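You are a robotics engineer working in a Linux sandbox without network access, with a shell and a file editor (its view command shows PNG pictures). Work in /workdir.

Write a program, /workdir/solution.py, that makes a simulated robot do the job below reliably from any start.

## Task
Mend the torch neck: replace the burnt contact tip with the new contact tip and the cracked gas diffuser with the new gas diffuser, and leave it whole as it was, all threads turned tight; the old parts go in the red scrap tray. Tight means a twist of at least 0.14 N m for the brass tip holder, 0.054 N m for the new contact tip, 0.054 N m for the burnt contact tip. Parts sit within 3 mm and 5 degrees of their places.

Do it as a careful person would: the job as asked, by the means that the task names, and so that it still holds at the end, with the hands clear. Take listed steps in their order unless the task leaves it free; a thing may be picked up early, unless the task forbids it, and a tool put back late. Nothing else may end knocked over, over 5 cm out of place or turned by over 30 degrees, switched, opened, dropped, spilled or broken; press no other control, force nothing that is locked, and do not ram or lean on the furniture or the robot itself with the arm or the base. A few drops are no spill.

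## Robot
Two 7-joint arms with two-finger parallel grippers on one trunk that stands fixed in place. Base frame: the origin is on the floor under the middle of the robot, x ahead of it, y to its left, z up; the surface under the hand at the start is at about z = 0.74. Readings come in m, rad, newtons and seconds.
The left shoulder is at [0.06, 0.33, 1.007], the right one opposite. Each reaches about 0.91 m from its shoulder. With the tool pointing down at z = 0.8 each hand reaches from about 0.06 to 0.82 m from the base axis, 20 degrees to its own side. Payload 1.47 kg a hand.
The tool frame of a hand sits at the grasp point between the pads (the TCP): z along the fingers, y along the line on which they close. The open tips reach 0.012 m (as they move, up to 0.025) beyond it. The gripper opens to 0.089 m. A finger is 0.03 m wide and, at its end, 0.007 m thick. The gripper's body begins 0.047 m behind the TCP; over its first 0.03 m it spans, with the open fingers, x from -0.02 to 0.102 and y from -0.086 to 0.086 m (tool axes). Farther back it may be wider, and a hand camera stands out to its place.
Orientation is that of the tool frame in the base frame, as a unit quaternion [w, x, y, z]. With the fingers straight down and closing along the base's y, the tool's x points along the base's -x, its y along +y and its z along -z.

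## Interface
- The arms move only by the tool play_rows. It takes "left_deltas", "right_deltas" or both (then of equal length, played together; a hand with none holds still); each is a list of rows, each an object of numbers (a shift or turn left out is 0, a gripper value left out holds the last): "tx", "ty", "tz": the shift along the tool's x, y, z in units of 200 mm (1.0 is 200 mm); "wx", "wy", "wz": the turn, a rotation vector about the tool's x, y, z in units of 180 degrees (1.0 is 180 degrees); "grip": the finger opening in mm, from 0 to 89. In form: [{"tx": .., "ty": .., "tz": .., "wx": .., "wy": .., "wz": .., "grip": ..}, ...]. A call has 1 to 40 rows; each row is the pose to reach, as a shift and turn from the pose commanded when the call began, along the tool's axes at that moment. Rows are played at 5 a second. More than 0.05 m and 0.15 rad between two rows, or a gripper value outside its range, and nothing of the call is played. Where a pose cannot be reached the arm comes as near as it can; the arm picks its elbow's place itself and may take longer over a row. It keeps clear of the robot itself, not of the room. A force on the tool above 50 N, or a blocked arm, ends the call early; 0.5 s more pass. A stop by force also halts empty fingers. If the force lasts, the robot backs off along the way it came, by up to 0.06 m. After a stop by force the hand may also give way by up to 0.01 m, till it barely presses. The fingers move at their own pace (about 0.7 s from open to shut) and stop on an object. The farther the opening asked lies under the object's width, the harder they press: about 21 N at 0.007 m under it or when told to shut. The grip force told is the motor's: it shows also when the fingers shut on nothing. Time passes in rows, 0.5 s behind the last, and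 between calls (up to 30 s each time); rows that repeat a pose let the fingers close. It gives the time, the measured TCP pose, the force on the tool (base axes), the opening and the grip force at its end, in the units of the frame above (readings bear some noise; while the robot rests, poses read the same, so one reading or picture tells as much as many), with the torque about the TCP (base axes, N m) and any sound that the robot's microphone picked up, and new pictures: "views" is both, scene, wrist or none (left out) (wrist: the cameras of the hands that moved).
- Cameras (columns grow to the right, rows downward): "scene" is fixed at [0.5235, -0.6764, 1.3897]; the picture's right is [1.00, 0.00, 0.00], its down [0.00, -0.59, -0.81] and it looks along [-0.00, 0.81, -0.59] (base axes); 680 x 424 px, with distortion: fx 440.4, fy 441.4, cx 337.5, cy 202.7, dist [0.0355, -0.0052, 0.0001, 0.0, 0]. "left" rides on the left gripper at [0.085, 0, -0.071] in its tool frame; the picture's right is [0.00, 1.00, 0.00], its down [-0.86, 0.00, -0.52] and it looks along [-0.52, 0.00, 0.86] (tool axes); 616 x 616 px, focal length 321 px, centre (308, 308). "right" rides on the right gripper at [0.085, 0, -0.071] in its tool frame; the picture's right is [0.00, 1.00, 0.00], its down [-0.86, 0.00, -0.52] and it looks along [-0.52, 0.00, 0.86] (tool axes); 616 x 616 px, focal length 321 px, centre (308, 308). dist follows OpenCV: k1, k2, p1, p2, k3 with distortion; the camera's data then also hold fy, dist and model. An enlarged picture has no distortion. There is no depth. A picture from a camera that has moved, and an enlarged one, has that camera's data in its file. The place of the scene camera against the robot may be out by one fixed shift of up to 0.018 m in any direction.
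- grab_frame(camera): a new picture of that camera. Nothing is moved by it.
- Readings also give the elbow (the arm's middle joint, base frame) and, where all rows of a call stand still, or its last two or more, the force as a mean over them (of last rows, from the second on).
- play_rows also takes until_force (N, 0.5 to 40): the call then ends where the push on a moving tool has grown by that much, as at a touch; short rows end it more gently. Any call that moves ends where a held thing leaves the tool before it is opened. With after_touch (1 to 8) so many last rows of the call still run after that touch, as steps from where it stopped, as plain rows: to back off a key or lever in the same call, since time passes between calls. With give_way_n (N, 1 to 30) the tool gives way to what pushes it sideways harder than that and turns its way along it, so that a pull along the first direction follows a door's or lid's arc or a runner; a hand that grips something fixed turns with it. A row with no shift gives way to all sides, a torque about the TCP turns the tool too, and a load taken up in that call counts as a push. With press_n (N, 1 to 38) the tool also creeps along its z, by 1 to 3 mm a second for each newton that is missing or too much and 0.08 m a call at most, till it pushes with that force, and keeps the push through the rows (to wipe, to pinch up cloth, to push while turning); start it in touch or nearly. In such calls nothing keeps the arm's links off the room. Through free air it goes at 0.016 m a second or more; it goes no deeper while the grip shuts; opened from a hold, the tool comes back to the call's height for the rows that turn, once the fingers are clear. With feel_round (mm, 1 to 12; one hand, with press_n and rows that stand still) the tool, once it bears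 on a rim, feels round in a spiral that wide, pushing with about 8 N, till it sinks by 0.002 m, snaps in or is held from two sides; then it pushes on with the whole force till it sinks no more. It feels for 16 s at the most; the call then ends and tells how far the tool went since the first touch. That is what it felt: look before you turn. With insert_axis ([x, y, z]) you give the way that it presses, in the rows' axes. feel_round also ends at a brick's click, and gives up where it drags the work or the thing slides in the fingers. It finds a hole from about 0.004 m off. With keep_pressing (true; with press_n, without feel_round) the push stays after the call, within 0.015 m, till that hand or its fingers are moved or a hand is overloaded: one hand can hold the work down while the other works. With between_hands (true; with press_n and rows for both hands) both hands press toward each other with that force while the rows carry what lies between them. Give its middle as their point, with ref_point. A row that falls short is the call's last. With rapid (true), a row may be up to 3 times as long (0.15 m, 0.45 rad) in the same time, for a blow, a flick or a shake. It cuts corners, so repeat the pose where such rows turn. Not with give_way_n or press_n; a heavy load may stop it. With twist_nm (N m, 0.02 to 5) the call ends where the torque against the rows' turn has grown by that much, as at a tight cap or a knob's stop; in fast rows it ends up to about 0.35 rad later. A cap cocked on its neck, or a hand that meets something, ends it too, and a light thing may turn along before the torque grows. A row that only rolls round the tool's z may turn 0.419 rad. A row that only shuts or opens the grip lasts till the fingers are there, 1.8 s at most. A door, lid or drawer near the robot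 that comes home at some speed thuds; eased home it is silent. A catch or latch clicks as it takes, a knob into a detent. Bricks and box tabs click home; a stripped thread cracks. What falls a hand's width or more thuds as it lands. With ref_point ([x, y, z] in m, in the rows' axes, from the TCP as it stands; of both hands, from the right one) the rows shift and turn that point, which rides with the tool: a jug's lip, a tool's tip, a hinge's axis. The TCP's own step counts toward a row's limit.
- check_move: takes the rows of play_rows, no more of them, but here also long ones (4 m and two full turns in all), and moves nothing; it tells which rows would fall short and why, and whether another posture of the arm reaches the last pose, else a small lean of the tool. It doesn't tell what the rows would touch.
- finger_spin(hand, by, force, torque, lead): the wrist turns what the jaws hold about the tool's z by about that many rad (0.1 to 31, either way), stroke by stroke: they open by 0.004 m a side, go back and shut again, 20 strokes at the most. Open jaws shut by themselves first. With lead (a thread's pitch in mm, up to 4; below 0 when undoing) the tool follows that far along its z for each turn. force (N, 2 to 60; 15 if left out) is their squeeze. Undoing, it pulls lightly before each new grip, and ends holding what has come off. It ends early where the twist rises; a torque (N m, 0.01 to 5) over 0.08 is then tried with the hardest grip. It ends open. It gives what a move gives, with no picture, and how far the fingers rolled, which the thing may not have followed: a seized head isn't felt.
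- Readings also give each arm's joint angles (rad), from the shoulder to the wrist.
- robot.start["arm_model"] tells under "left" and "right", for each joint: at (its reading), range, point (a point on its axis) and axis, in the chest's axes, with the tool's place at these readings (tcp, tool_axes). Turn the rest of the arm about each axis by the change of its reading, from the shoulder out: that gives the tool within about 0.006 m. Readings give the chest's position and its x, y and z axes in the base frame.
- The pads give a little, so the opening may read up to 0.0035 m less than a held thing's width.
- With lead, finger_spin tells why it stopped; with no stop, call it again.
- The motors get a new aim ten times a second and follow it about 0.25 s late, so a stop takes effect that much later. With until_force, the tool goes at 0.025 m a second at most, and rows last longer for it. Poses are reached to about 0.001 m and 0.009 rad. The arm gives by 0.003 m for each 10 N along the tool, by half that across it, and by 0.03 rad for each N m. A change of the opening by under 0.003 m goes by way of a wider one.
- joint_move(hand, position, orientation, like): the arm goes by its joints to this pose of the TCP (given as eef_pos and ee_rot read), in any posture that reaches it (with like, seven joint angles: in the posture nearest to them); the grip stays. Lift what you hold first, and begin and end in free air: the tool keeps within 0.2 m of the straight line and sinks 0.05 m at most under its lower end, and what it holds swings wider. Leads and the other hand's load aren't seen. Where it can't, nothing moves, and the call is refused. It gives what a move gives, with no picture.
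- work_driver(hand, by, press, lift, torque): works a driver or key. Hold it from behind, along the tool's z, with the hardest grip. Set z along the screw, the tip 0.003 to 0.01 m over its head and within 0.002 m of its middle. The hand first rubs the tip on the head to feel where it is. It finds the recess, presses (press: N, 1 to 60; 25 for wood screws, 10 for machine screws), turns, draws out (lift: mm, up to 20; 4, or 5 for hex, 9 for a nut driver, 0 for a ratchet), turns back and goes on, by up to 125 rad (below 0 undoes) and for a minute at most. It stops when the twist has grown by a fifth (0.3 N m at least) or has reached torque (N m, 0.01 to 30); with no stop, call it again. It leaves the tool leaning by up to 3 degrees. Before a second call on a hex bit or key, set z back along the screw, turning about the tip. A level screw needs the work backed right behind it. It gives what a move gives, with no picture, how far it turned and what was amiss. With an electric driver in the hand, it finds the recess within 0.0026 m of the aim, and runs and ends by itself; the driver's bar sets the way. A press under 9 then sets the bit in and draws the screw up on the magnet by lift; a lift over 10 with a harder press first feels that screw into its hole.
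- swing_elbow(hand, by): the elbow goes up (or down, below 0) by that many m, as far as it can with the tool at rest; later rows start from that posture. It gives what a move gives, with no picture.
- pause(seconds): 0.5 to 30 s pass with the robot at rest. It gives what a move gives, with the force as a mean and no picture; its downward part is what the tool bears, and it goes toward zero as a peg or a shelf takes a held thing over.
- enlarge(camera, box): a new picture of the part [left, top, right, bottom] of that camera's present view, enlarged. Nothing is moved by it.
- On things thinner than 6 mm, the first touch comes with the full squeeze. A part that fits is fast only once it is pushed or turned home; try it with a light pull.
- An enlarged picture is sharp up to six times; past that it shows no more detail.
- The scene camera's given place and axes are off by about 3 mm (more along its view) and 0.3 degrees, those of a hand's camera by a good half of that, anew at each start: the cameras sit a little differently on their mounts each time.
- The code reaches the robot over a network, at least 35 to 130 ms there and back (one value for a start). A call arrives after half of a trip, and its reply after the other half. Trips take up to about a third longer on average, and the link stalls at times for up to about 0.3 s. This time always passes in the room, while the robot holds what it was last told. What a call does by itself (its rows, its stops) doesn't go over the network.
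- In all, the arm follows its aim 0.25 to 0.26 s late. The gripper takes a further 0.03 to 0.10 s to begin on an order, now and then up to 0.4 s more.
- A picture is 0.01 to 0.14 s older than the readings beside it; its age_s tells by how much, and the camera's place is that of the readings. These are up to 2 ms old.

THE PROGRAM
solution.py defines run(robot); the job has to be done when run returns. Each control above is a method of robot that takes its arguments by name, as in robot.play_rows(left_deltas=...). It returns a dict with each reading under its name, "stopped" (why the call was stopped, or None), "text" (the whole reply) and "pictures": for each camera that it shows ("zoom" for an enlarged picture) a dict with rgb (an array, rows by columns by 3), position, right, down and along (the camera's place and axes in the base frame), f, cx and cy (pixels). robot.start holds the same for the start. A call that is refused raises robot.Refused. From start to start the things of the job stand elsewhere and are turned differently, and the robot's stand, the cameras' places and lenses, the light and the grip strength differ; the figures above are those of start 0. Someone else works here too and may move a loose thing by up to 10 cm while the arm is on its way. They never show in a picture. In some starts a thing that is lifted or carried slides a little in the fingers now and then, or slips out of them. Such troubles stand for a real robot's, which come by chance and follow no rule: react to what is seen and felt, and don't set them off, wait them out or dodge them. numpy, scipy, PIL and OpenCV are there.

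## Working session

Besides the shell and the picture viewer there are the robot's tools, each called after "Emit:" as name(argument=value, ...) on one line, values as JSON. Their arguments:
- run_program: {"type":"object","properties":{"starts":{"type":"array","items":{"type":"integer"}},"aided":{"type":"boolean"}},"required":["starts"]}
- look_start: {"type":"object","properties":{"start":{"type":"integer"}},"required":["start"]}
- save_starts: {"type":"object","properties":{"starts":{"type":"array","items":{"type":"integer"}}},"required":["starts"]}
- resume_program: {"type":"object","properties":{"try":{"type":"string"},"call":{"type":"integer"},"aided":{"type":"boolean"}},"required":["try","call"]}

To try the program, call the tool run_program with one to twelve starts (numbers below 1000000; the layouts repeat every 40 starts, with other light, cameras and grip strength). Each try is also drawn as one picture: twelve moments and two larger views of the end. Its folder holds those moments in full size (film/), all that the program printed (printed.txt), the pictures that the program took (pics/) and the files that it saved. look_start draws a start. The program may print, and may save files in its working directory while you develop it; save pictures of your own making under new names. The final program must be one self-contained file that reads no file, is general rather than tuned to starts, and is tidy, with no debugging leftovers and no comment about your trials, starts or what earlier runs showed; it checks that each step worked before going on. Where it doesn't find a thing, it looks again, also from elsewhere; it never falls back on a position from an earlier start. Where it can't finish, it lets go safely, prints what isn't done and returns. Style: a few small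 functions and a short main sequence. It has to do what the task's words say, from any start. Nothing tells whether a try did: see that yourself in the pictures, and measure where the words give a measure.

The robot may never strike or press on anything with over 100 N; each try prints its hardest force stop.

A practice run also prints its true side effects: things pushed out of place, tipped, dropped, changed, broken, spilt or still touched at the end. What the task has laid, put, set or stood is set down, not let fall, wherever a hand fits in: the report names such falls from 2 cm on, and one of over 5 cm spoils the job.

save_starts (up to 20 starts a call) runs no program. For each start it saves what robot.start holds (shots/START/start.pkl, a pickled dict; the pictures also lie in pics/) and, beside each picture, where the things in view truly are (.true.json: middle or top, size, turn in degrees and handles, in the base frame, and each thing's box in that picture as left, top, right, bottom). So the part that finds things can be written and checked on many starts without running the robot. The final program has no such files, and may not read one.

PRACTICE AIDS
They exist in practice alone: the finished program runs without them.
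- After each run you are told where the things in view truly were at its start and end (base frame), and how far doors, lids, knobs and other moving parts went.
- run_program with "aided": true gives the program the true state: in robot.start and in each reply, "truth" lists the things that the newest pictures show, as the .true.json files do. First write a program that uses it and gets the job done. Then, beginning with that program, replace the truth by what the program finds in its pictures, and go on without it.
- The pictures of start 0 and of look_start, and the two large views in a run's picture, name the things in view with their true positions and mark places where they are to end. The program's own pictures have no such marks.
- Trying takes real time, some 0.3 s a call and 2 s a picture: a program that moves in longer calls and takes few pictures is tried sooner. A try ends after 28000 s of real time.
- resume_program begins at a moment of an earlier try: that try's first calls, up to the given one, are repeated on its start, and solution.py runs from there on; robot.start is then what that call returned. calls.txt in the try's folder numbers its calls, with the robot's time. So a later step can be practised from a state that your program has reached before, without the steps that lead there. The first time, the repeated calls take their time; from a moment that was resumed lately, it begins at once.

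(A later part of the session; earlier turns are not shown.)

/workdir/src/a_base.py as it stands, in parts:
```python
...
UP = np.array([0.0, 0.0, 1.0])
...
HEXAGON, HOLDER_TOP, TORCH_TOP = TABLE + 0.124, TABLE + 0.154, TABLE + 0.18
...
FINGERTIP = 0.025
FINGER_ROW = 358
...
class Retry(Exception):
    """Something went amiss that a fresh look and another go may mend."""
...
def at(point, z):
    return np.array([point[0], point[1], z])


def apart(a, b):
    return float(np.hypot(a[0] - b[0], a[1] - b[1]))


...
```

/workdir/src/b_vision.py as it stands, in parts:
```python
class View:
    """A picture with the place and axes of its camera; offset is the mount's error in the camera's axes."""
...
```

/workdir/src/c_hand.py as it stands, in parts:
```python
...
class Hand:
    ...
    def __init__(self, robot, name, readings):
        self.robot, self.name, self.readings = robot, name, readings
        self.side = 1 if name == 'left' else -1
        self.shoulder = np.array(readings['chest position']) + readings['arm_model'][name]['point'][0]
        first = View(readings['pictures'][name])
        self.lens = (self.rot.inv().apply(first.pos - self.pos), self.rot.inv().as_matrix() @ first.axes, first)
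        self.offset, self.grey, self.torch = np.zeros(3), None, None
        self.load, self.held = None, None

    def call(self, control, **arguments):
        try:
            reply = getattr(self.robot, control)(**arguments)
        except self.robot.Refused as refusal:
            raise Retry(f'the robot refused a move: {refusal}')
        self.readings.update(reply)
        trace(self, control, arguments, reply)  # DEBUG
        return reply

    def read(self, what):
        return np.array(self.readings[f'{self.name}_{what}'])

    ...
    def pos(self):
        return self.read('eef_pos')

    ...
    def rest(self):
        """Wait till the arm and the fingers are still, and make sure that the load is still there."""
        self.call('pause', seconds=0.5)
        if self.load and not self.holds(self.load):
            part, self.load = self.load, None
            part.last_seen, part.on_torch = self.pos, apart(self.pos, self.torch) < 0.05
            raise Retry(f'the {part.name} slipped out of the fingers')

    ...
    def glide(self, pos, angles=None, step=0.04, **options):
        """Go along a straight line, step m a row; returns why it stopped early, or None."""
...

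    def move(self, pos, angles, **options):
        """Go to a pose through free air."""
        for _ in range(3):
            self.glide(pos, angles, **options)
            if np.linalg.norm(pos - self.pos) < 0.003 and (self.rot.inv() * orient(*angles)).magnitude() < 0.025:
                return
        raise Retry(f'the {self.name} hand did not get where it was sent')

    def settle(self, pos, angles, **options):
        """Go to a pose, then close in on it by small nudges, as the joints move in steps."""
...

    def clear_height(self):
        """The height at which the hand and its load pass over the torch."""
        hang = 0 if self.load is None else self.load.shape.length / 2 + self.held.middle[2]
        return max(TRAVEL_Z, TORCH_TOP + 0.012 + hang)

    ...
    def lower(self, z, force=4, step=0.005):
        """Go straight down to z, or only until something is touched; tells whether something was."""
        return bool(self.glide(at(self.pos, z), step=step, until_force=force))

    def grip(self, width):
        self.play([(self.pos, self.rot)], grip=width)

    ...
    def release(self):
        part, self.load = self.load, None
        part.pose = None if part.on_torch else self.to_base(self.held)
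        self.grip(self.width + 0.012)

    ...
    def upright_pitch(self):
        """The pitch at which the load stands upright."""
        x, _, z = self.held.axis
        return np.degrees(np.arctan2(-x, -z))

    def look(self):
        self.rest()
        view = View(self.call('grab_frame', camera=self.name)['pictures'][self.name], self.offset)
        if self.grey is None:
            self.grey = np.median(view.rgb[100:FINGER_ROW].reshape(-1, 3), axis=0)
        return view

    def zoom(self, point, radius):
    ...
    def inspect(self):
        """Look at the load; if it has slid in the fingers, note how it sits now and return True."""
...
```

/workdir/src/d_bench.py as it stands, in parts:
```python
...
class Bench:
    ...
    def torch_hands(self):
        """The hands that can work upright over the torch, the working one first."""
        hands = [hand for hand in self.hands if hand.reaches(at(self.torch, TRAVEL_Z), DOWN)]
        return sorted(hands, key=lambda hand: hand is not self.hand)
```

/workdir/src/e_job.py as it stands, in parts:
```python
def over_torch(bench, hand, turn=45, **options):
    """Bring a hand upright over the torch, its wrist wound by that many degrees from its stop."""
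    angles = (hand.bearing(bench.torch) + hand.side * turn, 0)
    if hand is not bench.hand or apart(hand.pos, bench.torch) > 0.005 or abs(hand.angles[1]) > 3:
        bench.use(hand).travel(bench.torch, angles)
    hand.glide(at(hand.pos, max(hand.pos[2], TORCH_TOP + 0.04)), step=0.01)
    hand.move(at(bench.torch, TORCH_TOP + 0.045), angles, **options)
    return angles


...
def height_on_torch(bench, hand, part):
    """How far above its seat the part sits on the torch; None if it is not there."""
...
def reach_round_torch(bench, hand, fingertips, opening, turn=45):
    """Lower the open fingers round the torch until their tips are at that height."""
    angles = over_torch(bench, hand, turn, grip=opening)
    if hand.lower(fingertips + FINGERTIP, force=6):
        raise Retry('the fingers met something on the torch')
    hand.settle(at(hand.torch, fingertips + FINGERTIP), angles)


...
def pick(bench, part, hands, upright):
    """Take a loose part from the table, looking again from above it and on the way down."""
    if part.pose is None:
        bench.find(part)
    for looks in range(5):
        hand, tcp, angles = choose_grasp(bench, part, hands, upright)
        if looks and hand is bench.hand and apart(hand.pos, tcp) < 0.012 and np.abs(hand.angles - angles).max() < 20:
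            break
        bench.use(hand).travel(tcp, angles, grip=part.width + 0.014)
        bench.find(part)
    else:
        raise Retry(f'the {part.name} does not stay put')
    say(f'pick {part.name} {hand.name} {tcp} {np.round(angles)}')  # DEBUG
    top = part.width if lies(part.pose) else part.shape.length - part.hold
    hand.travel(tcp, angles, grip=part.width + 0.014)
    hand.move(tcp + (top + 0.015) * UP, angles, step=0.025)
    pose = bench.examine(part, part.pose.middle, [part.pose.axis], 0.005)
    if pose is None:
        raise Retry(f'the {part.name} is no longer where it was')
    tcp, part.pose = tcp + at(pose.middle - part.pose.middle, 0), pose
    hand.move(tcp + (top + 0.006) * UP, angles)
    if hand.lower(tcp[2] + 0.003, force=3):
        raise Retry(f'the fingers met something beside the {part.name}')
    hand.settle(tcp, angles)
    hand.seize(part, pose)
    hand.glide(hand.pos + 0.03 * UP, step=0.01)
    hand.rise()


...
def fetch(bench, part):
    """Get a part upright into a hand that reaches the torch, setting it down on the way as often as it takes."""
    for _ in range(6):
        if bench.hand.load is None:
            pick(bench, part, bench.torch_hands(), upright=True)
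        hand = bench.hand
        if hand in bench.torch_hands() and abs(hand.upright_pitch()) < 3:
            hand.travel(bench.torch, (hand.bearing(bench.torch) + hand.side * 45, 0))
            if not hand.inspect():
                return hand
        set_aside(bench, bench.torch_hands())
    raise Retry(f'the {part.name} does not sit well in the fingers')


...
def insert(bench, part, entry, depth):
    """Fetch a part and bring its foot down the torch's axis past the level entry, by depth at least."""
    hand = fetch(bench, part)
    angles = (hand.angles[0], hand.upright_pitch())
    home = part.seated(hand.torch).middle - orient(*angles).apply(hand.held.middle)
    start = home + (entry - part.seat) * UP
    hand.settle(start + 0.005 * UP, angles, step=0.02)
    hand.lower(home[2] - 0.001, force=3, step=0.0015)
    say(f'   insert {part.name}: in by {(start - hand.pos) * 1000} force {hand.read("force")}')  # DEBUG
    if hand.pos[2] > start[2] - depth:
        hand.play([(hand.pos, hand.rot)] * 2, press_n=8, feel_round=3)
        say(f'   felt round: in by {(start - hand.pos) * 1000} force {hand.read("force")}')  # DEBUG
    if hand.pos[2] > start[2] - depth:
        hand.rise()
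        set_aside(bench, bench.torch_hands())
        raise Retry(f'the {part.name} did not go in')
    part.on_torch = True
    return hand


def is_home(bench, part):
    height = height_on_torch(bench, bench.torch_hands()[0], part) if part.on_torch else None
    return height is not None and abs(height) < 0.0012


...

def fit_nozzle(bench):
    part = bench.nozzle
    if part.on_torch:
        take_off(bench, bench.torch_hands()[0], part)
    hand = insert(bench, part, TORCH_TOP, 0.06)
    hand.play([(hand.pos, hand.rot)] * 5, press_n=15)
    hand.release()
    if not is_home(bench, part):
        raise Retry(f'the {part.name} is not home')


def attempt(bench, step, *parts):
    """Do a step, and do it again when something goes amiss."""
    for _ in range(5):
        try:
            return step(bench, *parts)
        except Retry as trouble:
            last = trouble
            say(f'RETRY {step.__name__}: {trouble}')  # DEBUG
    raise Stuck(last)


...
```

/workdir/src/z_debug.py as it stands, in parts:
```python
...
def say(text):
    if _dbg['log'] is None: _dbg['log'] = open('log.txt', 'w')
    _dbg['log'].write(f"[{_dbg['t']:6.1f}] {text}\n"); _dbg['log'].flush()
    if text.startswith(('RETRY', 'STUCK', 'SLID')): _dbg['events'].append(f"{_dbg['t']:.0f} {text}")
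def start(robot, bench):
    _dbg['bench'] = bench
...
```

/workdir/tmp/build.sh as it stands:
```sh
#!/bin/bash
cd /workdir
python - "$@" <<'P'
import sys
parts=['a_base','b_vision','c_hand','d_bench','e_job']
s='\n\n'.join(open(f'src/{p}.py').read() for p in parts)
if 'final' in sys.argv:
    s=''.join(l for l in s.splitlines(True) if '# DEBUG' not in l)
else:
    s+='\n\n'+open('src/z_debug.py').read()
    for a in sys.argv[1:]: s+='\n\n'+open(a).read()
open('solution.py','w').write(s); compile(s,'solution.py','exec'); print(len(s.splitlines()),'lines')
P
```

```bash
cd /workdir && python - <<'P'
import pickle,numpy as np
np.set_printoptions(precision=2,suppress=True,linewidth=200)
for s in range(0,40,2):
    d=pickle.load(open(f'shots/{s}/start.pkl','rb'))
    o=[]
    for h in 'left','right':
        rgb=d['pictures'][h]['rgb']
        o+=[np.array(d[h+'_eef_pos']),np.median(rgb[100:358].reshape(-1,3),0),np.median(rgb[180:330,150:466].reshape(-1,3),0)]
    print(s,*o)
P
python - <<'P'
import cv2,numpy as np
for f in ['000_right','003_right']:
    im=cv2.imread(f'/workdir/runs/013_start0/pics/{f}.png')[:,:,::-1]
    print(np.median(im[100:358].reshape(-1,3),0))
P
```

```text
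0 [0.4  0.23 1.1 ] [116. 134. 148.] [116. 134. 150.] [ 0.37 -0.14  1.18] [102. 115. 133.] [100. 111. 128.]
2 [0.38 0.08 1.2 ] [113. 134. 149.] [113. 133. 148.] [ 0.31 -0.24  1.15] [122. 143. 155.] [122. 142. 155.]
4 [0.38 0.09 1.18] [124. 138. 144.] [124. 138. 144.] [ 0.34 -0.2   1.21] [128. 141. 149.] [125. 139. 146.]
6 [0.39 0.07 1.15] [116. 133. 146.] [114. 132. 145.] [ 0.34 -0.19  1.13] [ 98. 111. 123.] [100. 111. 123.]
8 [0.38 0.09 1.17] [109. 126. 137.] [107. 124. 135.] [ 0.31 -0.23  1.16] [105. 119. 132.] [109. 123. 136.]
10 [0.33 0.21 1.14] [102. 117. 129.] [ 98. 113. 125.] [ 0.38 -0.11  1.19] [ 99. 111. 118.] [ 95. 105. 112.]
12 [0.37 0.12 1.1 ] [111. 123. 128.] [109. 121. 126.] [ 0.37 -0.28  1.13] [ 92. 103. 107.] [ 89.  99. 104.]
14 [0.35 0.17 1.19] [110. 132. 145.] [112. 133. 147.] [ 0.36 -0.15  1.18] [112. 127. 137.] [111. 124. 135.]
16 [0.36 0.16 1.1 ] [113. 128. 137.] [109. 124. 133.] [ 0.37 -0.12  1.11] [104. 121. 131.] [101. 114. 124.]
18 [0.32 0.22 1.18] [122. 139. 150.] [122. 138. 150.] [ 0.37 -0.12  1.12] [ 96. 110. 119.] [ 96. 109. 118.]
20 [0.33 0.21 1.15] [159. 169. 178.] [155. 165. 175.] [ 0.37 -0.14  1.12] [108. 121. 132.] [108. 121. 131.]
22 [0.38 0.26 1.11] [128. 144. 152.] [128. 144. 152.] [ 0.38 -0.11  1.18] [127. 138. 143.] [124. 136. 140.]
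24 [0.4  0.23 1.1 ] [ 98. 111. 116.] [ 98. 111. 116.] [ 0.37 -0.11  1.18] [114. 127. 133.] [113. 125. 130.]
26 [0.31 0.23 1.16] [131. 151. 162.] [135. 153. 165.] [ 0.39 -0.04  1.2 ] [135. 153. 166.] [130. 146. 159.]
28 [0.39 0.25 1.19] [133. 147. 157.] [133. 147. 157.] [ 0.37 -0.14  1.12] [110. 127. 138.] [110. 127. 138.]
30 [0.36 0.16 1.1 ] [127. 142. 153.] [121. 136. 147.] [ 0.35 -0.17  1.2 ] [125. 141. 153.] [122. 137. 149.]
32 [0.38 0.1  1.14] [127. 144. 155.] [124. 141. 152.] [ 0.33 -0.21  1.16] [ 92. 103. 109.] [ 96. 107. 113.]
34 [0.34 0.19 1.15] [115. 133. 152.] [111. 129. 148.] [ 0.38 -0.09  1.18] [132. 145. 154.] [123. 133. 141.]
36 [0.36 0.15 1.2 ] [120. 135. 144.] [118. 132. 141.] [ 0.36 -0.16  1.14] [125. 139. 146.] [124. 137. 144.]
38 [0.32 0.23 1.15] [108. 126. 137.] [106. 123. 134.] [ 0.46 -0.01  1.1 ] [135. 150. 161.] [136. 152. 163.]
[102. 115. 133.]
[ 96. 108. 124.]
```

```bash
cd /workdir && python - <<'P'
s=open('src/c_hand.py').read()
s=s.replace('''        self.offset, self.grey, self.torch = np.zeros(3), None, None
        self.load, self.held = None, None
''','''        self.grey = np.median(first.rgb[100:FINGER_ROW].reshape(-1, 3), axis=0)
        self.offset, self.torch, self.load, self.held = np.zeros(3), None, None, None
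''')
s=s.replace('''        view = View(self.call('grab_frame', camera=self.name)['pictures'][self.name], self.offset)
        if self.grey is None:
            self.grey = np.median(view.rgb[100:FINGER_ROW].reshape(-1, 3), axis=0)
        return view
''','''        return View(self.call('grab_frame', camera=self.name)['pictures'][self.name], self.offset)
''')
open('src/c_hand.py','w').write(s)
P
tmp/build.sh
```

```text
1109 lines
```

Emit:
run_program(starts=[0,1], aided=true)

```text
start 0: the program ran to its end; ended at 794 s after 449 calls; force stops 0; side effects: none; picture: runs/017_start0/film.png
truly, at the start (base frame, m): new gas diffuser middle [0.503, 0.086, 0.749], turned 62.0 degrees; new contact tip middle [0.532, 0.311, 0.756], turned -14.0 degrees; copper nozzle middle [0.595, 0.0, 0.879], turned -90.0 degrees; burnt contact tip middle [0.595, 0.0, 0.904], turned -90.0 degrees; neck scrap tray top [0.532, -0.197, 0.744], turned -63.0 degrees
truly, at the end (base frame, m): brown insulator middle [0.595, 0.0, 0.86], turned -90.0 degrees; new gas diffuser middle [0.595, 0.0, 0.883], turned 126.0 degrees; brass tip holder middle [0.595, 0.0, 0.879], turned -105.0 degrees; new contact tip middle [0.595, 0.0, 0.904], turned -55.0 degrees; copper nozzle middle [0.596, 0.0, 0.883], turned -94.0 degrees; burnt contact tip middle [0.525, -0.178, 0.76], turned -126.0 degrees; cracked gas diffuser middle [0.541, -0.216, 0.753], turned -137.0 degrees; neck scrap tray top [0.532, -0.197, 0.744], turned -63.0 degrees; red scrap tray middle [0.532, -0.197, 0.752], turned -63.0 degrees
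Stopped, as the nozzle is not home. Not done: putting the nozzle back.
t 794.5 calls 449
73 SLID nozzle by [ 0.5 -0.1  0.1] 1.1 deg
230 SLID burnt contact tip by [ 2.6 -0.1  0.2] 1.7 deg
590 RETRY fit_nozzle: the nozzle is not home
604 SLID nozzle by [-0.3 -0.4  1.8] -0.7 deg
641 RETRY fit_nozzle: the nozzle is not home
686 RETRY fit_nozzle: the nozzle is not home
711 SLID nozzle by [-1.4 -0.7 -0.1] -1.5 deg
748 RETRY fit_nozzle: the nozzle is not home
762 SLID nozzle by [-1.2 -0.7  0.8] -2.0 deg
790 RETRY fit_nozzle: the nozzle is not home
790 STUCK the nozzle is not home

start 1: the program ran to its end; ended at 751 s after 409 calls; force stops 0; side effects: none; picture: runs/017_start1/film.png
truly, at the start (base frame, m): new gas diffuser middle [0.478, 0.24, 0.749], turned 164.0 degrees; new contact tip middle [0.464, 0.095, 0.756], turned 133.0 degrees; copper nozzle middle [0.545, 0.05, 0.879], turned -90.0 degrees; burnt contact tip middle [0.545, 0.05, 0.904], turned -90.0 degrees; neck scrap tray top [0.564, -0.133, 0.744], turned -121.0 degrees
truly, at the end (base frame, m): brown insulator middle [0.545, 0.05, 0.86], turned -90.0 degrees; new gas diffuser middle [0.545, 0.05, 0.883], turned 107.0 degrees; brass tip holder middle [0.545, 0.05, 0.879], turned -104.0 degrees; new contact tip middle [0.545, 0.05, 0.904], turned 146.0 degrees; copper nozzle middle [0.546, 0.05, 0.883], turned -97.0 degrees; burnt contact tip middle [0.576, -0.113, 0.76], turned 173.0 degrees; cracked gas diffuser middle [0.553, -0.152, 0.753], turned 156.0 degrees; neck scrap tray top [0.564, -0.133, 0.744], turned -121.0 degrees
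Stopped, as the nozzle is not home. Not done: putting the nozzle back.
t 750.8 calls 409
73 SLID nozzle by [-2.1 -0.9  2.8] -1.6 deg
78 SLID nozzle by [ 2.  -0.2 -2.5] 1.9 deg
568 RETRY fit_nozzle: the nozzle is not home
610 RETRY fit_nozzle: the nozzle is not home
664 RETRY fit_nozzle: the nozzle is not home
682 SLID nozzle by [-1.1 -1.   0.8] -1.3 deg
707 RETRY fit_nozzle: the nozzle is not home
746 RETRY fit_nozzle: the nozzle is not home
746 STUCK the nozzle is not home
```

```bash
cd /workdir; grep -v '^\[ *[0-9.]*\]       \.' runs/017_start0/log.txt | grep -v colour | cut -c1-200 | sed -n 12,200p | head -110
```

```text
[  52.7]    see#39 calib nozzle l s=0.74 [0.5927 0.0006 0.8815] ax [0. 0. 1.] TRUE [0.595, 0.0, 0.879] tilt 0
[  52.7] calibrated left torch [ 0.5941 -0.0004] offset [-1.2819 -0.3926  2.5618] miss 0.09
[  52.7] == taking the nozzle off
[  55.6]    see#43 on torch nozzle l s=0.74 [ 0.5939 -0.0004  0.8789] ax [0. 0. 1.] TRUE [0.595, 0.0, 0.879] tilt 0
[  55.6]    height nozzle -0.2 True
[  72.8] SLID nozzle by [ 0.5 -0.1  0.1] 1.1 deg
[  72.8]    see#58 inspect nozzle l s=0.78 u=0.65 tool [ 0.7 -0.1 10.7] ax [ 0.016 -0.    -1.   ] exp [ 0.2 -0.  10.6] TRUE [-1.1  0.1 10.8] tilt 1
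[  77.0]    see#62 inspect nozzle l s=0.82 u=0.82 tool [ 0.4 -0.2 11. ] ax [ 0.02 -0.   -1.  ] exp [ 0.7 -0.1 10.7] TRUE [-0.1  0.1 11.3] tilt 0
[  78.4]    tray [ 514. -204.] [ 59. 121.] 23
[  78.4] put nozzle left [ 0.4149 -0.      0.7911] [15. -1.]
[  86.1]    touched at 0.6 mm, force [ 0.6 -0.2 -0.8]
[  92.1]    tray [ 530. -196.] [ 89. 120.] 27
[  93.5]    see#76 examine nozzle l s=0.59 [ 0.4147 -0.0003  0.7805] ax [ 0. -0.  1.] TRUE [0.416, 0.0, 0.78] tilt 0
[  93.5] == scrapping the burnt tip
[ 103.8]    see#82 on torch burnt contact tip r s=0.69 [0.5946 0.0002 0.9044] ax [0. 0. 1.] TRUE [0.595, 0.0, 0.904] tilt 0
[ 103.8]    height burnt contact tip 0.9 True
[ 229.9] SLID burnt contact tip by [ 2.6 -0.1  0.2] 1.7 deg
[ 229.9]    see#93 inspect burnt contact tip r s=0.74 u=0.20 tool [ 2.5 -0.1 19.3] ax [ 0.031  0.    -1.   ] exp [-0.   0.  19.1] TRUE [ 0.5  0.4 21.2] tilt 0
[ 235.1]    see#97 inspect burnt contact tip r s=0.74 u=0.74 tool [ 2.5 -0.1 18.3] ax [ 0.037 -0.    -0.999] exp [ 2.5 -0.1 19.3] TRUE [ 0.3 -0.5 21.4] tilt 0
[ 236.4]    tray [ 532. -197.] [ 89. 118.] 27
[ 236.4] put burnt contact tip right [ 0.5237 -0.1792  0.78  ] [-45.   0.]
[ 243.9]    touched at 2.0 mm, force [ 0.2 -0.5  0.2]
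[ 249.5]    tray [ 532. -197.] [ 89. 118.] 27
[ 250.8]    see#111 examine burnt contact tip r s=0.57 [ 0.5245 -0.1786  0.7606] ax [-0.02  0.02  1.  ] TRUE [0.525, -0.178, 0.76] tilt 0
[ 250.8] == scrapping the cracked diffuser
[ 255.4]    see#116 on torch cracked gas diffuser r s=0.59 [ 0.5949 -0.0002  0.8828] ax [0. 0. 1.] TRUE [0.595, 0.0, 0.883] tilt 0
[ 255.4]    height cracked gas diffuser -0.4 True
[ 277.2]    see#136 inspect cracked gas diffuser r s=0.77 u=0.76 tool [ 0.3 -0.5 20.6] ax [ 0.003 -0.    -1.   ] exp [ 0.4 -0.  20.7] TRUE [ 0.4  0.3 20.1] tilt 0
[ 282.0]    see#140 inspect cracked gas diffuser r s=0.83 u=0.83 tool [-0.3 -0.2 20.4] ax [ 0.006 -0.    -1.   ] exp [ 0.4 -0.  20.7] TRUE [ 0.3 -0.4 20.6] tilt 0
[ 283.4]    tray [ 532. -197.] [ 89. 118.] 27
[ 283.4] put cracked gas diffuser right [ 0.5416 -0.2172  0.7739] [-60.   0.]
[ 291.4]    touched at -0.3 mm, force [0.  0.1 0.8]
[ 296.8]    tray [ 532. -197.] [ 89. 118.] 27
[ 298.1]    see#154 examine cracked gas diffuser r s=0.71 [ 0.5405 -0.2171  0.7531] ax [0. 0. 1.] TRUE [0.541, -0.216, 0.753] tilt 0
[ 298.1] == tightening the holder
[ 331.9] == fitting the new diffuser
[ 337.3]    see#170 examine new gas diffuser r s=0.80 [0.5026 0.085  0.7491] ax [0. 0. 1.] TRUE [0.503, 0.086, 0.749] tilt 0
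[ 337.3] pick new gas diffuser right [0.5026 0.085  0.769 ] [-75.   0.]
[ 341.5]    see#174 examine new gas diffuser r s=0.75 [0.5029 0.0854 0.7492] ax [0. 0. 1.] TRUE [0.503, 0.086, 0.749] tilt 0
[ 355.9]    see#186 inspect new gas diffuser r s=0.70 u=0.70 tool [ 0.6 -0.2 19.4] ax [ 0.001 -0.    -1.   ] exp [ 0.2 -0.  19.6] TRUE [ 0.3 -0.3 20. ] tilt 0
[ 362.8]    insert new gas diffuser: in by [-0.6791 -0.2845 20.1018] force [-0.2 -0.1  1.8]
[ 367.3]    see#194 on torch new gas diffuser r s=0.69 [0.5948 0.0001 0.8831] ax [0. 0. 1.] TRUE [0.595, 0.0, 0.883] tilt 0
[ 367.3]    height new gas diffuser -0.1 True
[ 367.3] == fitting the new tip
[ 377.4]    see#202 examine new contact tip l s=0.62 [0.5305 0.3101 0.7565] ax [0. 0. 1.] TRUE [0.532, 0.311, 0.756] tilt 0
[ 377.4] pick new contact tip left [0.5305 0.3101 0.776 ] [60.  0.]
[ 381.8]    see#206 examine new contact tip l s=0.74 [0.5304 0.3103 0.7565] ax [0. 0. 1.] TRUE [0.532, 0.311, 0.756] tilt 0
[ 404.8]    see#227 inspect new contact tip l s=0.78 u=0.77 tool [ 1.1 -0.7 17.8] ax [ 0.038 -0.    -0.999] exp [-0.6  0.  19.7] TRUE [-2.  -0.4 20.3] tilt 1
[ 420.1]    insert new contact tip: in by [ 0.0514 -0.3141  1.5006] force [-0.3  0.5  1. ]
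[ 534.8]    see#249 on torch new contact tip l s=0.78 [ 0.5937 -0.0004  0.9041] ax [0. 0. 1.] TRUE [0.595, 0.0, 0.904] tilt 0
[ 534.8]    height new contact tip 0.5 True
[ 534.8] == putting the nozzle back
[ 538.8]    tray [ 530. -197.] [ 89. 119.] 27
[ 540.1]    see#255 examine nozzle l s=0.59 [ 0.4149 -0.0004  0.7805] ax [ 0. -0.  1.] TRUE [0.416, 0.0, 0.78] tilt 0
[ 540.1] pick nozzle left [ 0.4149 -0.0004  0.791 ] [15.  0.]
[ 544.0]    see#259 examine nozzle l s=0.67 [0.415  0.     0.7804] ax [ 0. -0.  1.] TRUE [0.416, 0.0, 0.78] tilt 0
[ 566.8]    see#280 inspect nozzle l s=0.82 u=0.82 tool [-0.4 -0.3 10.4] ax [ 0.004  0.    -1.   ] exp [-0.4 -0.  10.7] TRUE [-1.6  0.1 10.3] tilt 0
[ 582.3]    insert nozzle: in by [-0.1283 -0.6854 70.4001] force [-0.5  0.4 -1.4]
[ 590.0]    see#292 on torch nozzle l s=0.65 [ 0.5941 -0.0007  0.8844] ax [0. 0. 1.] TRUE [0.596, 0.0, 0.882] tilt 1
[ 590.0]    height nozzle 5.3 True
[ 590.0] RETRY fit_nozzle: the nozzle is not home
[ 592.9]    see#296 on torch nozzle l s=0.65 [ 0.5941 -0.0007  0.8844] ax [0. 0. 1.] TRUE [0.596, 0.0, 0.882] tilt 1
[ 592.9]    height nozzle 5.3 True
[ 604.4] SLID nozzle by [-0.3 -0.4  1.8] -0.7 deg
[ 604.4]    see#305 inspect nozzle l s=0.78 u=0.40 tool [-0.2 -0.4 12.3] ax [-0.008 -0.    -1.   ] exp [ 0.1 -0.  10.5] TRUE [-1.9  0.3 12.6] tilt 1
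[ 607.8]    see#309 inspect nozzle l s=0.82 u=0.78 tool [-1.  -0.6 12.5] ax [-0.001 -0.    -1.   ] exp [-0.2 -0.4 12.3] TRUE [-1.7 -0.5 13.1] tilt 0
[ 633.3]    insert nozzle: in by [ 0.3936  0.2002 68.9722] force [ 0.5 -0.8 -1.5]
[ 641.0]    see#332 on torch nozzle l s=0.48 [ 0.5942 -0.0005  0.8834] ax [0. 0. 1.] TRUE [0.596, 0.0, 0.883] tilt 2
[ 641.0]    height nozzle 4.3 True
[ 641.0] RETRY fit_nozzle: the nozzle is not home
[ 643.9]    see#336 on torch nozzle l s=0.49 [ 0.5941 -0.0006  0.8832] ax [0. 0. 1.] TRUE [0.596, 0.0, 0.883] tilt 2
[ 643.9]    height nozzle 4.1 True
[ 659.7]    see#349 inspect nozzle l s=0.79 u=0.73 tool [-1.5 -0.3 10.3] ax [-0.007 -0.    -1.   ] exp [-0.3 -0.  10.2] TRUE [-1.9  0.4 10.1] tilt 1
[ 663.1]    see#353 inspect nozzle l s=0.82 u=0.77 tool [-1.  -0.3 10.2] ax [-0.006  0.    -1.   ] exp [-0.3 -0.  10.2] TRUE [-2.2  0.5 10. ] tilt 1
[ 678.4]    insert nozzle: in by [-0.2652 -0.0444 66.1836] force [0.8 0.2 0.2]
[ 686.1]    see#365 on torch nozzle l s=0.46 [ 0.5941 -0.0005  0.8838] ax [0. 0. 1.] TRUE [0.596, 0.0, 0.883] tilt 2
[ 686.1]    height nozzle 4.7 True
[ 686.1] RETRY fit_nozzle: the nozzle is not home
[ 689.0]    see#369 on torch nozzle l s=0.47 [ 0.594  -0.0007  0.8836] ax [0. 0. 1.] TRUE [0.596, 0.0, 0.883] tilt 2
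[ 689.0]    height nozzle 4.5 True
[ 711.0] SLID nozzle by [-1.4 -0.7 -0.1] -1.5 deg
[ 711.0]    see#389 inspect nozzle l s=0.79 u=0.60 tool [-0.8 -0.7 10. ] ax [-0.025  0.    -1.   ] exp [ 0.5 -0.  10.1] TRUE [-1.9  0.2 10.1] tilt 2
[ 714.5]    see#393 inspect nozzle l s=0.82 u=0.82 tool [-0.7 -0.5 10.3] ax [-0.026  0.    -1.   ] exp [-0.8 -0.7 10. ] TRUE [-1.4 -0.  10.5] tilt 2
[ 740.2]    insert nozzle: in by [-0.4528  0.0957 69.9164] force [ 0.4 -1.4 -2.3]
[ 747.6]    see#416 on torch nozzle l s=0.52 [ 0.594  -0.0004  0.8835] ax [0. 0. 1.] TRUE [0.596, 0.001, 0.883] tilt 2
[ 747.6]    height nozzle 4.4 True
[ 747.6] RETRY fit_nozzle: the nozzle is not home
[ 750.5]    see#420 on torch nozzle l s=0.52 [ 0.5941 -0.0006  0.8834] ax [0. 0. 1.] TRUE [0.596, 0.001, 0.883] tilt 2
[ 750.5]    height nozzle 4.3 True
[ 762.4] SLID nozzle by [-1.2 -0.7  0.8] -2.0 deg
[ 762.4]    see#429 inspect nozzle l s=0.79 u=0.58 tool [-1.7 -0.7 11.6] ax [-0.039  0.    -0.999] exp [-0.5  0.  10.8] TRUE [-2.7 -0.1 11.4] tilt 2
[ 765.8]    see#433 inspect nozzle l s=0.82 u=0.82 tool [-1.8 -0.9 11.5] ax [-0.039  0.    -0.999] exp [-1.7 -0.7 11.6] TRUE [-3.2 -0.  11.3] tilt 2
[ 783.3]    insert nozzle: in by [-0.0051  0.7008 69.9014] force [ 0.3 -0.3 -1.8]
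[ 790.1]    see#447 on torch nozzle l s=0.45 [ 0.594  -0.0003  0.8835] ax [0. 0. 1.] TRUE [0.596, 0.0, 0.883] tilt 2
[ 790.1]    height nozzle 4.4 True
[ 790.1] RETRY fit_nozzle: the nozzle is not home
[ 790.1] STUCK the nozzle is not home
```

```bash
cd /workdir && awk '/== putting/{f=1} f' runs/017_start0/log.txt | awk '/insert nozzle/{c++} c>=1 && n++<14' | cut -c1-330; awk '/== fitting the new tip/{f=1} f' runs/017_start0/log.txt | awk '/insert new/{c++} c>=1 && n++<8' | cut -c1-430
```

```text
[ 582.3]    insert nozzle: in by [-0.1283 -0.6854 70.4001] force [-0.5  0.4 -1.4]
[ 583.9]       .287 l play_r 5 {'press_n': 15} p[0.5942 0.     0.8929] a[13.4  0.3] w26.8/21.1 F[-2.2  3.9 10.8] Tz0.02 j[ 0.2  0.7  0.5  1.4 -0.3  1.2 -2.2] 
[ 585.7]       .288 l play_r 1 {'grip': 38.8} p[ 0.5941 -0.0001  0.8929] a[13.4  0.3] w38.5/0.0 F[-1.  -0.2  0.7] Tz0.01 j[ 0.2  0.7  0.5  1.4 -0.3  1.2 -2.2] 
[ 587.6]       .289 l play_r 7  p[ 0.5936 -0.0009  0.9514] a[13.4 -0.2] w38.5/0.0 F[-1.   0.4  1.1] Tz0.06 j[ 0.2  0.6  0.5  1.3 -0.3  1.3 -2.2] 
[ 588.9]       .290 l play_r 1 {'grip': 50.0} p[0.5945 0.0002 0.9653] a[13.   0.3] w49.6/0.1 F[0.5 0.7 0.2] Tz0.0 j[ 0.2  0.6  0.5  1.3 -0.3  1.3 -2.2] 
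[ 590.0]       .291 l pause 0  p[0.5945 0.0002 0.9651] a[13.   0.3] w49.6/0.1 F[-0.2 -0.4  0.6] Tz-0.05 j[ 0.2  0.6  0.5  1.3 -0.3  1.3 -2.2] 
[ 590.0]    see#292 on torch nozzle l s=0.65 [ 0.5941 -0.0007  0.8844] ax [0. 0. 1.] TRUE [0.596, 0.0, 0.882] tilt 1
[ 590.0]    colour nozzle 0.72 0.48 0.34
[ 590.0]    height nozzle 5.3 True
[ 590.0] RETRY fit_nozzle: the nozzle is not home
[ 591.0]       .293 l play_r 1  p[0.5945 0.0002 0.9651] a[13.   0.3] w49.6/0.0 F[ 0.9 -0.5  0. ] Tz0.02 j[ 0.2  0.6  0.5  1.3 -0.3  1.3 -2.2] 
[ 591.8]       .294 l play_r 1 {'grip': 50.0} p[ 0.5945 -0.0008  0.9646] a[13.6 -0.2] w49.6/0.0 F[0.1 0.1 0.6] Tz-0.02 j[ 0.2  0.6  0.5  1.3 -0.3  1.3 -2.2] 
[ 592.9]       .295 l pause 0  p[ 0.5945 -0.0008  0.9652] a[13.6 -0.2] w49.6/0.0 F[ 0.5 -1.2 -0.6] Tz0.01 j[ 0.2  0.6  0.5  1.3 -0.3  1.3 -2.2] 
[ 592.9]    see#296 on torch nozzle l s=0.65 [ 0.5941 -0.0007  0.8844] ax [0. 0. 1.] TRUE [0.596, 0.0, 0.882] tilt 1
[ 420.1]    insert new contact tip: in by [ 0.0514 -0.3141  1.5006] force [-0.3  0.5  1. ]
[ 487.1]       .243 l finger 0 {'by': 31, 'lead': np.float64(1.25), 'torque': 0.078, 'force': 20} p[0.5948 0.0003 0.9253] a[-6.7  0.1] w18.9/0.0 F[ 0.3 -0.8 -0.1] Tz0.02 j[ 0.2  0.6  0.5  1.3 -0.3  1.2 -2.5] !! ['fingers rolled: 19.199', 'strokes: 7']
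[ 519.5]       .244 l finger 0 {'by': 31, 'lead': np.float64(1.25), 'torque': 0.078, 'force': 20} p[ 0.5948 -0.0004  0.9238] a[77.3  0.9] w18.9/0.0 F[ 0.  -0.8  0. ] Tz-0.02 j[ 0.3  0.6  0.3  1.3 -0.2  1.2 -1.1] !! ['fingers rolled: 5.777', 'strokes: 4', 'stopped: the twist at the wrist rose to the torque asked for']
[ 530.2]       .245 l finger 0 {'by': 31, 'lead': np.float64(1.25), 'torque': 0.078, 'force': 20} p[ 0.5948 -0.0002  0.9238] a[70.5  0.9] w18.9/0.1 F[ 0.3 -0.5  0. ] Tz0.02 j[ 0.3  0.6  0.3  1.4 -0.2  1.2 -1.2] !! ['fingers rolled: 0.035', 'strokes: 2', 'stopped: the twist at the wrist rose to the torque asked for']
[ 531.6]       .246 l play_r 4  p[0.595  0.     0.9605] a[70.5  0.9] w18.9/0.1 F[-0.5  0.3 -0.3] Tz-0.01 j[ 0.3  0.6  0.3  1.3 -0.2  1.3 -1.2] 
[ 533.8]       .247 l play_r 8 {'grip': 50.0} p[ 0.594  -0.0006  0.965 ] a[13.4  0.2] w49.9/0.1 F[-0.3 -0.4  0.3] Tz-0.03 j[ 0.2  0.6  0.5  1.3 -0.3  1.3 -2.2] 
[ 534.8]       .248 l pause 0  p[ 0.594  -0.0006  0.965 ] a[13.6  0.2] w49.9/0.0 F[ 0.6 -0.2 -0.4] Tz0.0 j[ 0.2  0.6  0.5  1.3 -0.3  1.3 -2.2] 
[ 534.8]    see#249 on torch new contact tip l s=0.78 [ 0.5937 -0.0004  0.9041] ax [0. 0. 1.] TRUE [0.595, 0.0, 0.904] tilt 0
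```

```bash
cd /workdir && sed -n '/== taking the nozzle/,/== scrapping the cracked/p' runs/017_start0/log.txt | sed 's/ j\[[^]]*\]//' | cut -c1-220 | head -75; nproc
```

```text
[  52.7] == taking the nozzle off
[  53.8]       .40 l play_r 1  p[0.5948 0.0001 0.9654] a[13.4  0. ] w50.0/0.1 F[ 0.1 -0.1 -0.6] Tz0.0 
[  54.6]       .41 l play_r 1 {'grip': 50.0} p[ 0.5949 -0.0012  0.9656] a[12.9  0. ] w50.0/0.1 F[-0.1 -0.2 -0.5] Tz0.0 
[  55.6]       .42 l pause 0  p[ 0.5949 -0.0012  0.9656] a[12.9  0. ] w50.0/0.0 F[ 0.3  0.2 -0.6] Tz0.01 
[  55.6]    see#43 on torch nozzle l s=0.74 [ 0.5939 -0.0004  0.8789] ax [0. 0. 1.] TRUE [0.595, 0.0, 0.879] tilt 0
[  55.6]    colour nozzle 0.73 0.49 0.36
[  55.6]    height nozzle -0.2 True
[  56.6]       .44 l play_r 1  p[ 0.5949 -0.0012  0.9656] a[12.9  0. ] w50.0/0.0 F[-0.1 -0.5  0. ] Tz0.01 
[  57.4]       .45 l play_r 1 {'grip': np.float64(40.9)} p[0.5936 0.     0.9642] a[13.4  0. ] w40.8/0.0 F[0.5 0.1 0.2] Tz-0.01 
[  61.0]       .46 l play_r 15 {'until_force': 6} p[0.5941 0.0005 0.8895] a[13.4 -0.1] w40.8/0.1 F[0.2 0.7 0.3] Tz0.0 
[  62.0]       .47 l play_r 1  p[ 0.5939 -0.0013  0.8893] a[13.4  0.2] w40.8/0.2 F[-0.8 -0.3 -0.6] Tz-0.02 
[  63.0]       .48 l pause 0  p[ 0.5942 -0.001   0.8893] a[13.4  0.2] w40.8/0.1 F[-0.1  0.6  0.8] Tz0.0 
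[  63.8]       .49 l play_r 1  p[0.5931 0.     0.8888] a[13.4  0.2] w40.8/0.1 F[ 0.1 -0.6 -0.3] Tz-0.05 
[  64.9]       .50 l pause 0  p[ 0.5933 -0.0001  0.8893] a[13.4  0.2] w40.8/0.0 F[-0.5 -0.8  0. ] Tz0.0 
[  65.6]       .51 l play_r 1  p[ 0.5944 -0.0014  0.8895] a[13.4  0.2] w40.8/0.1 F[-1.8  0.2 -0.1] Tz0.04 
[  66.7]       .52 l pause 0  p[ 0.5942 -0.0013  0.8893] a[13.4  0.2] w40.8/0.1 F[0.2 0.4 0.1] Tz0.01 
[  67.5]       .53 l play_r 1  p[0.5942 0.     0.8893] a[13.4  0.2] w40.8/0.0 F[0.8 0.5 0.2] Tz0.0 
[  68.5]       .54 l pause 0  p[ 0.5942 -0.0001  0.8895] a[13.4  0.2] w40.8/0.0 F[0.6 0.2 0.7] Tz0.03 
[  69.5]       .55 l play_r 1 {'grip': 0} p[0.5941 0.0001 0.8895] a[13.4  0.2] w26.8/21.2 F[-0.2  1.3 -0.7] Tz-0.02 
[  71.7]       .56 l play_r 8  p[ 0.5941 -0.0001  0.9116] a[13.4  0.2] w26.8/21.2 F[ 0.2 -0.9 -1. ] Tz-0.01 !! ['heard: pop']
[  72.8]       .57 l pause 0  p[ 0.5939 -0.0003  0.9118] a[13.4  0.2] w26.8/21.0 F[-0.4 -0.6 -0.5] Tz0.01 
[  72.8] SLID nozzle by [ 0.5 -0.1  0.1] 1.1 deg
[  72.8]    see#58 inspect nozzle l s=0.78 u=0.65 tool [ 0.7 -0.1 10.7] ax [ 0.016 -0.    -1.   ] exp [ 0.2 -0.  10.6] TRUE [-1.1  0.1 10.8] tilt 1
[  74.4]       .59 l play_r 4  p[0.5933 0.0002 0.9895] a[13.4  0.1] w26.8/21.6 F[ 0.9 -0.4 -1.3] Tz0.03 
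[  76.0]       .60 l play_r 5  p[0.4144 0.0009 0.9894] a[14.7 -0.8] w26.8/21.1 F[ 0.1  1.  -1.3] Tz0.01 
[  77.0]       .61 l pause 0  p[0.4151 0.0009 0.9903] a[14.9 -0.8] w26.8/20.8 F[-0.3  0.  -1.8] Tz-0.02 
[  77.0]    see#62 inspect nozzle l s=0.82 u=0.82 tool [ 0.4 -0.2 11. ] ax [ 0.02 -0.   -1.  ] exp [ 0.7 -0.1 10.7] TRUE [-0.1  0.1 11.3] tilt 0
[  78.4]       .63 l pause 0  p[0.4151 0.0009 0.9903] a[14.9 -0.8] w26.8/20.9 F[-0.2 -0.1 -1.7] Tz0.0 
[  78.4]    tray [ 514. -204.] [ 59. 121.] 23
[  78.4] put nozzle left [ 0.4149 -0.      0.7911] [15. -1.]
[  79.4]       .65 l play_r 1  p[ 0.415  -0.0003  0.9899] a[14.8 -0.8] w26.8/21.1 F[ 0.1 -0.9 -1.9] Tz0.0 
[  81.4]       .66 l play_r 7  p[0.415  0.0002 0.8214] a[14.9 -0.9] w26.8/21.0 F[ 0.2  0.1 -1.4] Tz-0.01 
[  83.1]       .67 l play_r 6 {'until_force': 4} p[ 0.4152 -0.0001  0.7955] a[14.9 -0.9] w26.8/21.0 F[ 0.2  0.6 -1. ] Tz0.0 
[  85.0]       .68 l play_r 17 {'until_force': 2} p[0.4152 0.     0.7917] a[14.9 -0.9] w26.8/20.8 F[0.3 0.3 0.2] Tz0.01 !! ["stopped in row 7 (left hand): the force on the tool changed by as much as was asked; the comman
[  86.1]       .69 l pause 0  p[0.4152 0.     0.7917] a[14.9 -0.9] w26.8/21.1 F[ 0.6 -0.2 -0.8] Tz-0.01 
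[  86.1]    touched at 0.6 mm, force [ 0.6 -0.2 -0.8]
[  87.1]       .70 l play_r 1 {'grip': 38.8} p[0.4152 0.     0.7918] a[14.9 -0.9] w38.5/0.0 F[-0.2 -0.7  0.6] Tz0.05 
[  89.3]       .71 l play_r 8  p[0.4151 0.0001 0.8513] a[14.9 -0.9] w38.5/0.1 F[-0.8  0.4 -0.2] Tz-0.02 
[  91.1]       .72 l play_r 6  p[0.4153 0.0001 0.9897] a[14.9 -0.9] w38.5/0.0 F[-0.4  0.5  0.1] Tz-0.05 
[  92.1]       .73 l pause 0  p[ 0.4154 -0.      0.9899] a[14.9 -0.9] w38.5/0.0 F[-0.7  0.   0.1] Tz0.01 
[  92.1]    tray [ 530. -196.] [ 89. 120.] 27
[  93.5]       .75 l pause 0  p[ 0.4154 -0.      0.99  ] a[14.9 -0.9] w38.5/0.1 F[0.9 0.8 0.4] Tz0.01 
[  93.5]    see#76 examine nozzle l s=0.59 [ 0.4147 -0.0003  0.7805] ax [ 0. -0.  1.] TRUE [0.416, 0.0, 0.78] tilt 0
[  93.5]    colour nozzle 0.73 0.54 0.45
[  93.5] == scrapping the burnt tip
[  97.6]       .77 l play_r 12  p[0.3591 0.4284 1.08  ] a[60.2 -0.1] w38.5/0.1 F[1.3 0.2 0.9] Tz-0.01 
[ 101.0]       .78 r play_r 13  p[ 0.593  -0.0004  0.9887] a[-13.6  -0.1] w50.1/0.0 F[-0.7  0.3  0. ] Tz0.03 
[ 101.8]       .79 r play_r 1  p[ 0.5932 -0.0004  0.9892] a[-13.6   0. ] w50.1/0.0 F[ 0.2 -0.1 -0.3] Tz0.04 
[ 102.7]       .80 r play_r 1 {'grip': 50.0} p[ 0.5946 -0.0011  0.965 ] a[-13.   -0.2] w50.1/0.0 F[ 0.2 -0.3  0.6] Tz0.0 
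[ 103.8]       .81 r pause 0  p[ 0.5946 -0.001   0.9654] a[-13.   -0.2] w50.1/0.0 F[0.  0.2 0.1] Tz-0.01 
[ 103.8]    see#82 on torch burnt contact tip r s=0.69 [0.5946 0.0002 0.9044] ax [0. 0. 1.] TRUE [0.595, 0.0, 0.904] tilt 0
[ 103.8]    colour burnt contact tip 0.27 0.20 0.18
[ 103.8]    height burnt contact tip 0.9 True
[ 104.8]       .83 r play_r 1  p[ 0.5946 -0.0011  0.9653] a[-13.   -0.2] w50.1/0.0 F[ 1.2 -0.2 -0.2] Tz-0.03 
[ 106.4]       .84 r play_r 1 {'grip': np.float64(25.8)} p[ 0.5937 -0.      0.9653] a[-13.6   0. ] w25.9/0.0 F[-0.6 -0.1 -0.4] Tz0.01 
[ 108.7]       .85 r play_r 9 {'until_force': 6} p[ 0.5935 -0.0001  0.9236] a[-13.6   0. ] w25.9/0.0 F[-0.2  0.4 -0.2] Tz-0.02 
[ 109.5]       .86 r play_r 1  p[0.5951 0.0004 0.924 ] a[-13.6   0. ] w25.9/0.1 F[-0.7  0.4 -0.2] Tz0.0 
[ 110.6]       .87 r pause 0  p[ 0.5949 -0.0002  0.9237] a[-13.1  -0.1] w25.9/0.0 F[ 0.7  0.9 -1.3] Tz0.02 
[ 180.6]       .88 r finger 0 {'by': -31, 'lead': np.float64(-1.25), 'force': 20} p[0.5948 0.0001 0.9271] a[ 6.8 -0.1] w18.6/0.0 F[-0.6  0.5  0. ] Tz0.0 !! ['fingers rolled: -16.057', 'strokes: 6']
[ 225.9]       .89 r finger 0 {'by': -31, 'lead': np.float64(-1.25), 'force': 60} p[0.5954 0.0001 0.9347] a[16.8 -0.1] w11.8/20.7 F[-0.7 -0.4 -0.3] Tz0.0 !! ['fingers rolled: -9.599', 'strokes: 4', 'stopped: it has come 
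[ 226.7]       .90 r play_r 1 {'grip': 0} p[0.5953 0.0001 0.9345] a[16.8 -0.1] w11.8/20.6 F[ 0.4 -0.1  0.3] Tz-0.01 
[ 228.9]       .91 r play_r 8  p[0.5956 0.0001 0.9576] a[16.8 -0.1] w11.8/20.3 F[-0.4 -0.2 -0.6] Tz0.02 
[ 229.9]       .92 r pause 0  p[ 0.5956 -0.0001  0.9572] a[16.8 -0.1] w11.8/21.2 F[ 0.3 -0.2 -0.5] Tz0.03 
[ 229.9] SLID burnt contact tip by [ 2.6 -0.1  0.2] 1.7 deg
[ 229.9]    see#93 inspect burnt contact tip r s=0.74 u=0.20 tool [ 2.5 -0.1 19.3] ax [ 0.031  0.    -1.   ] exp [-0.   0.  19.1] TRUE [ 0.5  0.4 21.2] tilt 0
[ 231.4]       .94 r play_r 2  p[0.596  0.     0.9893] a[16.8 -0.1] w11.8/21.0 F[ 0.6 -0.2 -0.8] Tz-0.03 
[ 234.0]       .95 r play_r 9  p[ 0.5214 -0.1782  0.9896] a[-44.7   0.1] w11.8/21.2 F[ 0.2  0.2 -0.2] Tz0.0 
[ 235.1]       .96 r pause 0  p[ 0.5215 -0.1779  0.9894] a[-45.    0.2] w11.8/21.0 F[-0.1 -0.2 -0.5] Tz0.0 
[ 235.1]    see#97 inspect burnt contact tip r s=0.74 u=0.74 tool [ 2.5 -0.1 18.3] ax [ 0.037 -0.    -0.999] exp [ 2.5 -0.1 19.3] TRUE [ 0.3 -0.5 21.4] tilt 0
[ 236.4]       .98 r pause 0  p[ 0.5215 -0.1779  0.9894] a[-45.    0.2] w11.8/21.2 F[-0.8 -0.5 -0.3] Tz0.0 
[ 236.4]    tray [ 532. -197.] [ 89. 118.] 27
[ 236.4] put burnt contact tip right [ 0.5237 -0.1792  0.78  ] [-45.   0.]
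[ 237.5]       .100 r play_r 1  p[ 0.5236 -0.1795  0.9899] a[-45.   -0.3] w11.8/20.5 F[ 0.6  0.  -1. ] Tz0.0 
[ 239.7]       .101 r play_r 8  p[ 0.5239 -0.1786  0.8115] a[-44.9   0.1] w11.8/20.9 F[-0.4  0.1 -0.2] Tz0.0 
[ 241.4]       .102 r play_r 6 {'until_force': 4} p[ 0.5239 -0.1788  0.7839] a[-44.9  -0. ] w11.8/20.7 F[-0.1  0.1 -0.3] Tz0.02 
2
```

```bash
cd /workdir && python - <<'P'
s=open('src/c_hand.py').read()
s=s.replace('''        self.call('pause', seconds=0.5)
        if self.load and''','''        if not self.still:
            self.call('pause', seconds=0.5)
        if self.load and''')
s=s.replace('''        self.readings.update(reply)
''','''        self.readings.update(reply)
        self.still = control in ('pause', 'grab_frame', 'enlarge')
''')
s=s.replace("self.offset, self.torch, self.load, self.held = np.zeros(3), None, None, None","self.offset, self.still, self.torch, self.load, self.held = np.zeros(3), True, None, None, None")
a=s.index("    def move(self");b=s.index("    def clear_height")
s=s[:a]+'''    def is_at(self, pos, angles):
        return np.linalg.norm(pos - self.pos) < 0.0025 and np.abs(self.angles - angles).max() < 1.5

    def move(self, pos, angles, grip=None, **options):
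        """Go to a pose through free air."""
        for _ in range(3):
            if not self.is_at(pos, angles) or (grip and abs(self.width - grip) > 0.003):
                self.glide(pos, angles, grip=grip, **options)
        if not self.is_at(pos, angles):
            raise Retry(f'the {self.name} hand did not get where it was sent')

    def centre(self, point):
        """Close in on the vertical through a point by small nudges, as the joints move in steps."""
        for _ in range(6):
            self.rest()
            if apart(self.pos, point) < 0.0005:
                break
            self.glide(self.pos + 0.6 * at(point - self.pos, 0))

'''+s[b:]
s=s.replace("or (grip and abs(self.width - grip) > 0.003)","or (grip and abs(self.width - grip) > 0.003)")
open('src/c_hand.py','w').write(s)

s=open('src/e_job.py').read()
s=s.replace('''    hand.glide(at(hand.pos, max(hand.pos[2], TORCH_TOP + 0.04)), step=0.01)
    hand.move(at(bench.torch, TORCH_TOP + 0.045), angles, **options)
    return angles
''','''    if hand.pos[2] < TORCH_TOP + 0.04:
        hand.glide(at(hand.pos, TORCH_TOP + 0.045), step=0.015)
    hand.move(at(bench.torch, TORCH_TOP + 0.045), angles, **options)
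''')
s=s.replace('''    angles = over_torch(bench, hand, turn, grip=opening)
''','''    over_torch(bench, hand, turn, grip=opening)
''')
s=s.replace("    hand.settle(at(hand.torch, fingertips + FINGERTIP), angles)\n","    hand.centre(hand.torch)\n")
s=s.replace('''    hand.move(tcp + (top + 0.006) * UP, angles)
    if hand.lower(tcp[2] + 0.003, force=3):
        raise Retry(f'the fingers met something beside the {part.name}')
    hand.settle(tcp, angles)
''','''    hand.move(tcp + (top + 0.006) * UP, angles)
    if hand.lower(tcp[2] + 0.003, force=3):
        raise Retry(f'the fingers met something beside the {part.name}')
    hand.glide(tcp, angles)
''')
s=s.replace("    hand.settle(start + 0.005 * UP, angles, step=0.02)\n","    hand.move(start + 0.005 * UP, angles, step=0.02)\n    hand.centre(start)\n")
a=s.index("def fit_nozzle");b=s.index("def attempt")
s=s[:a]+'''def fit_nozzle(bench):
    """Slide the nozzle on, then push it home by its rim with the fingertips."""
    part, hand = bench.nozzle, bench.torch_hands()[0]
    if not part.on_torch or height_on_torch(bench, hand, part) is None:
        hand = insert(bench, part, TORCH_TOP, 0.06)
        hand.release()
    over_torch(bench, hand)
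    hand.grip(0.012)
    hand.centre(hand.torch)
    hand.lower(TORCH_TOP + FINGERTIP - 0.012, force=25, step=0.002)
    say(f'   pushed to {(hand.pos[2] - TORCH_TOP - FINGERTIP) * 1000:.1f} force {hand.read("force")}')  # DEBUG
    if not is_home(bench, part):
        raise Retry(f'the {part.name} is not home')


'''+s[b:]
s=s.replace('''            if not hand.inspect():
                return hand''','''            if not hand.inspect() or part is bench.nozzle and abs(hand.upright_pitch()) < 3:
                return hand''')
open('src/e_job.py','w').write(s)
P
grep -n settle src/*.py; tmp/build.sh
```

```text
1118 lines
```

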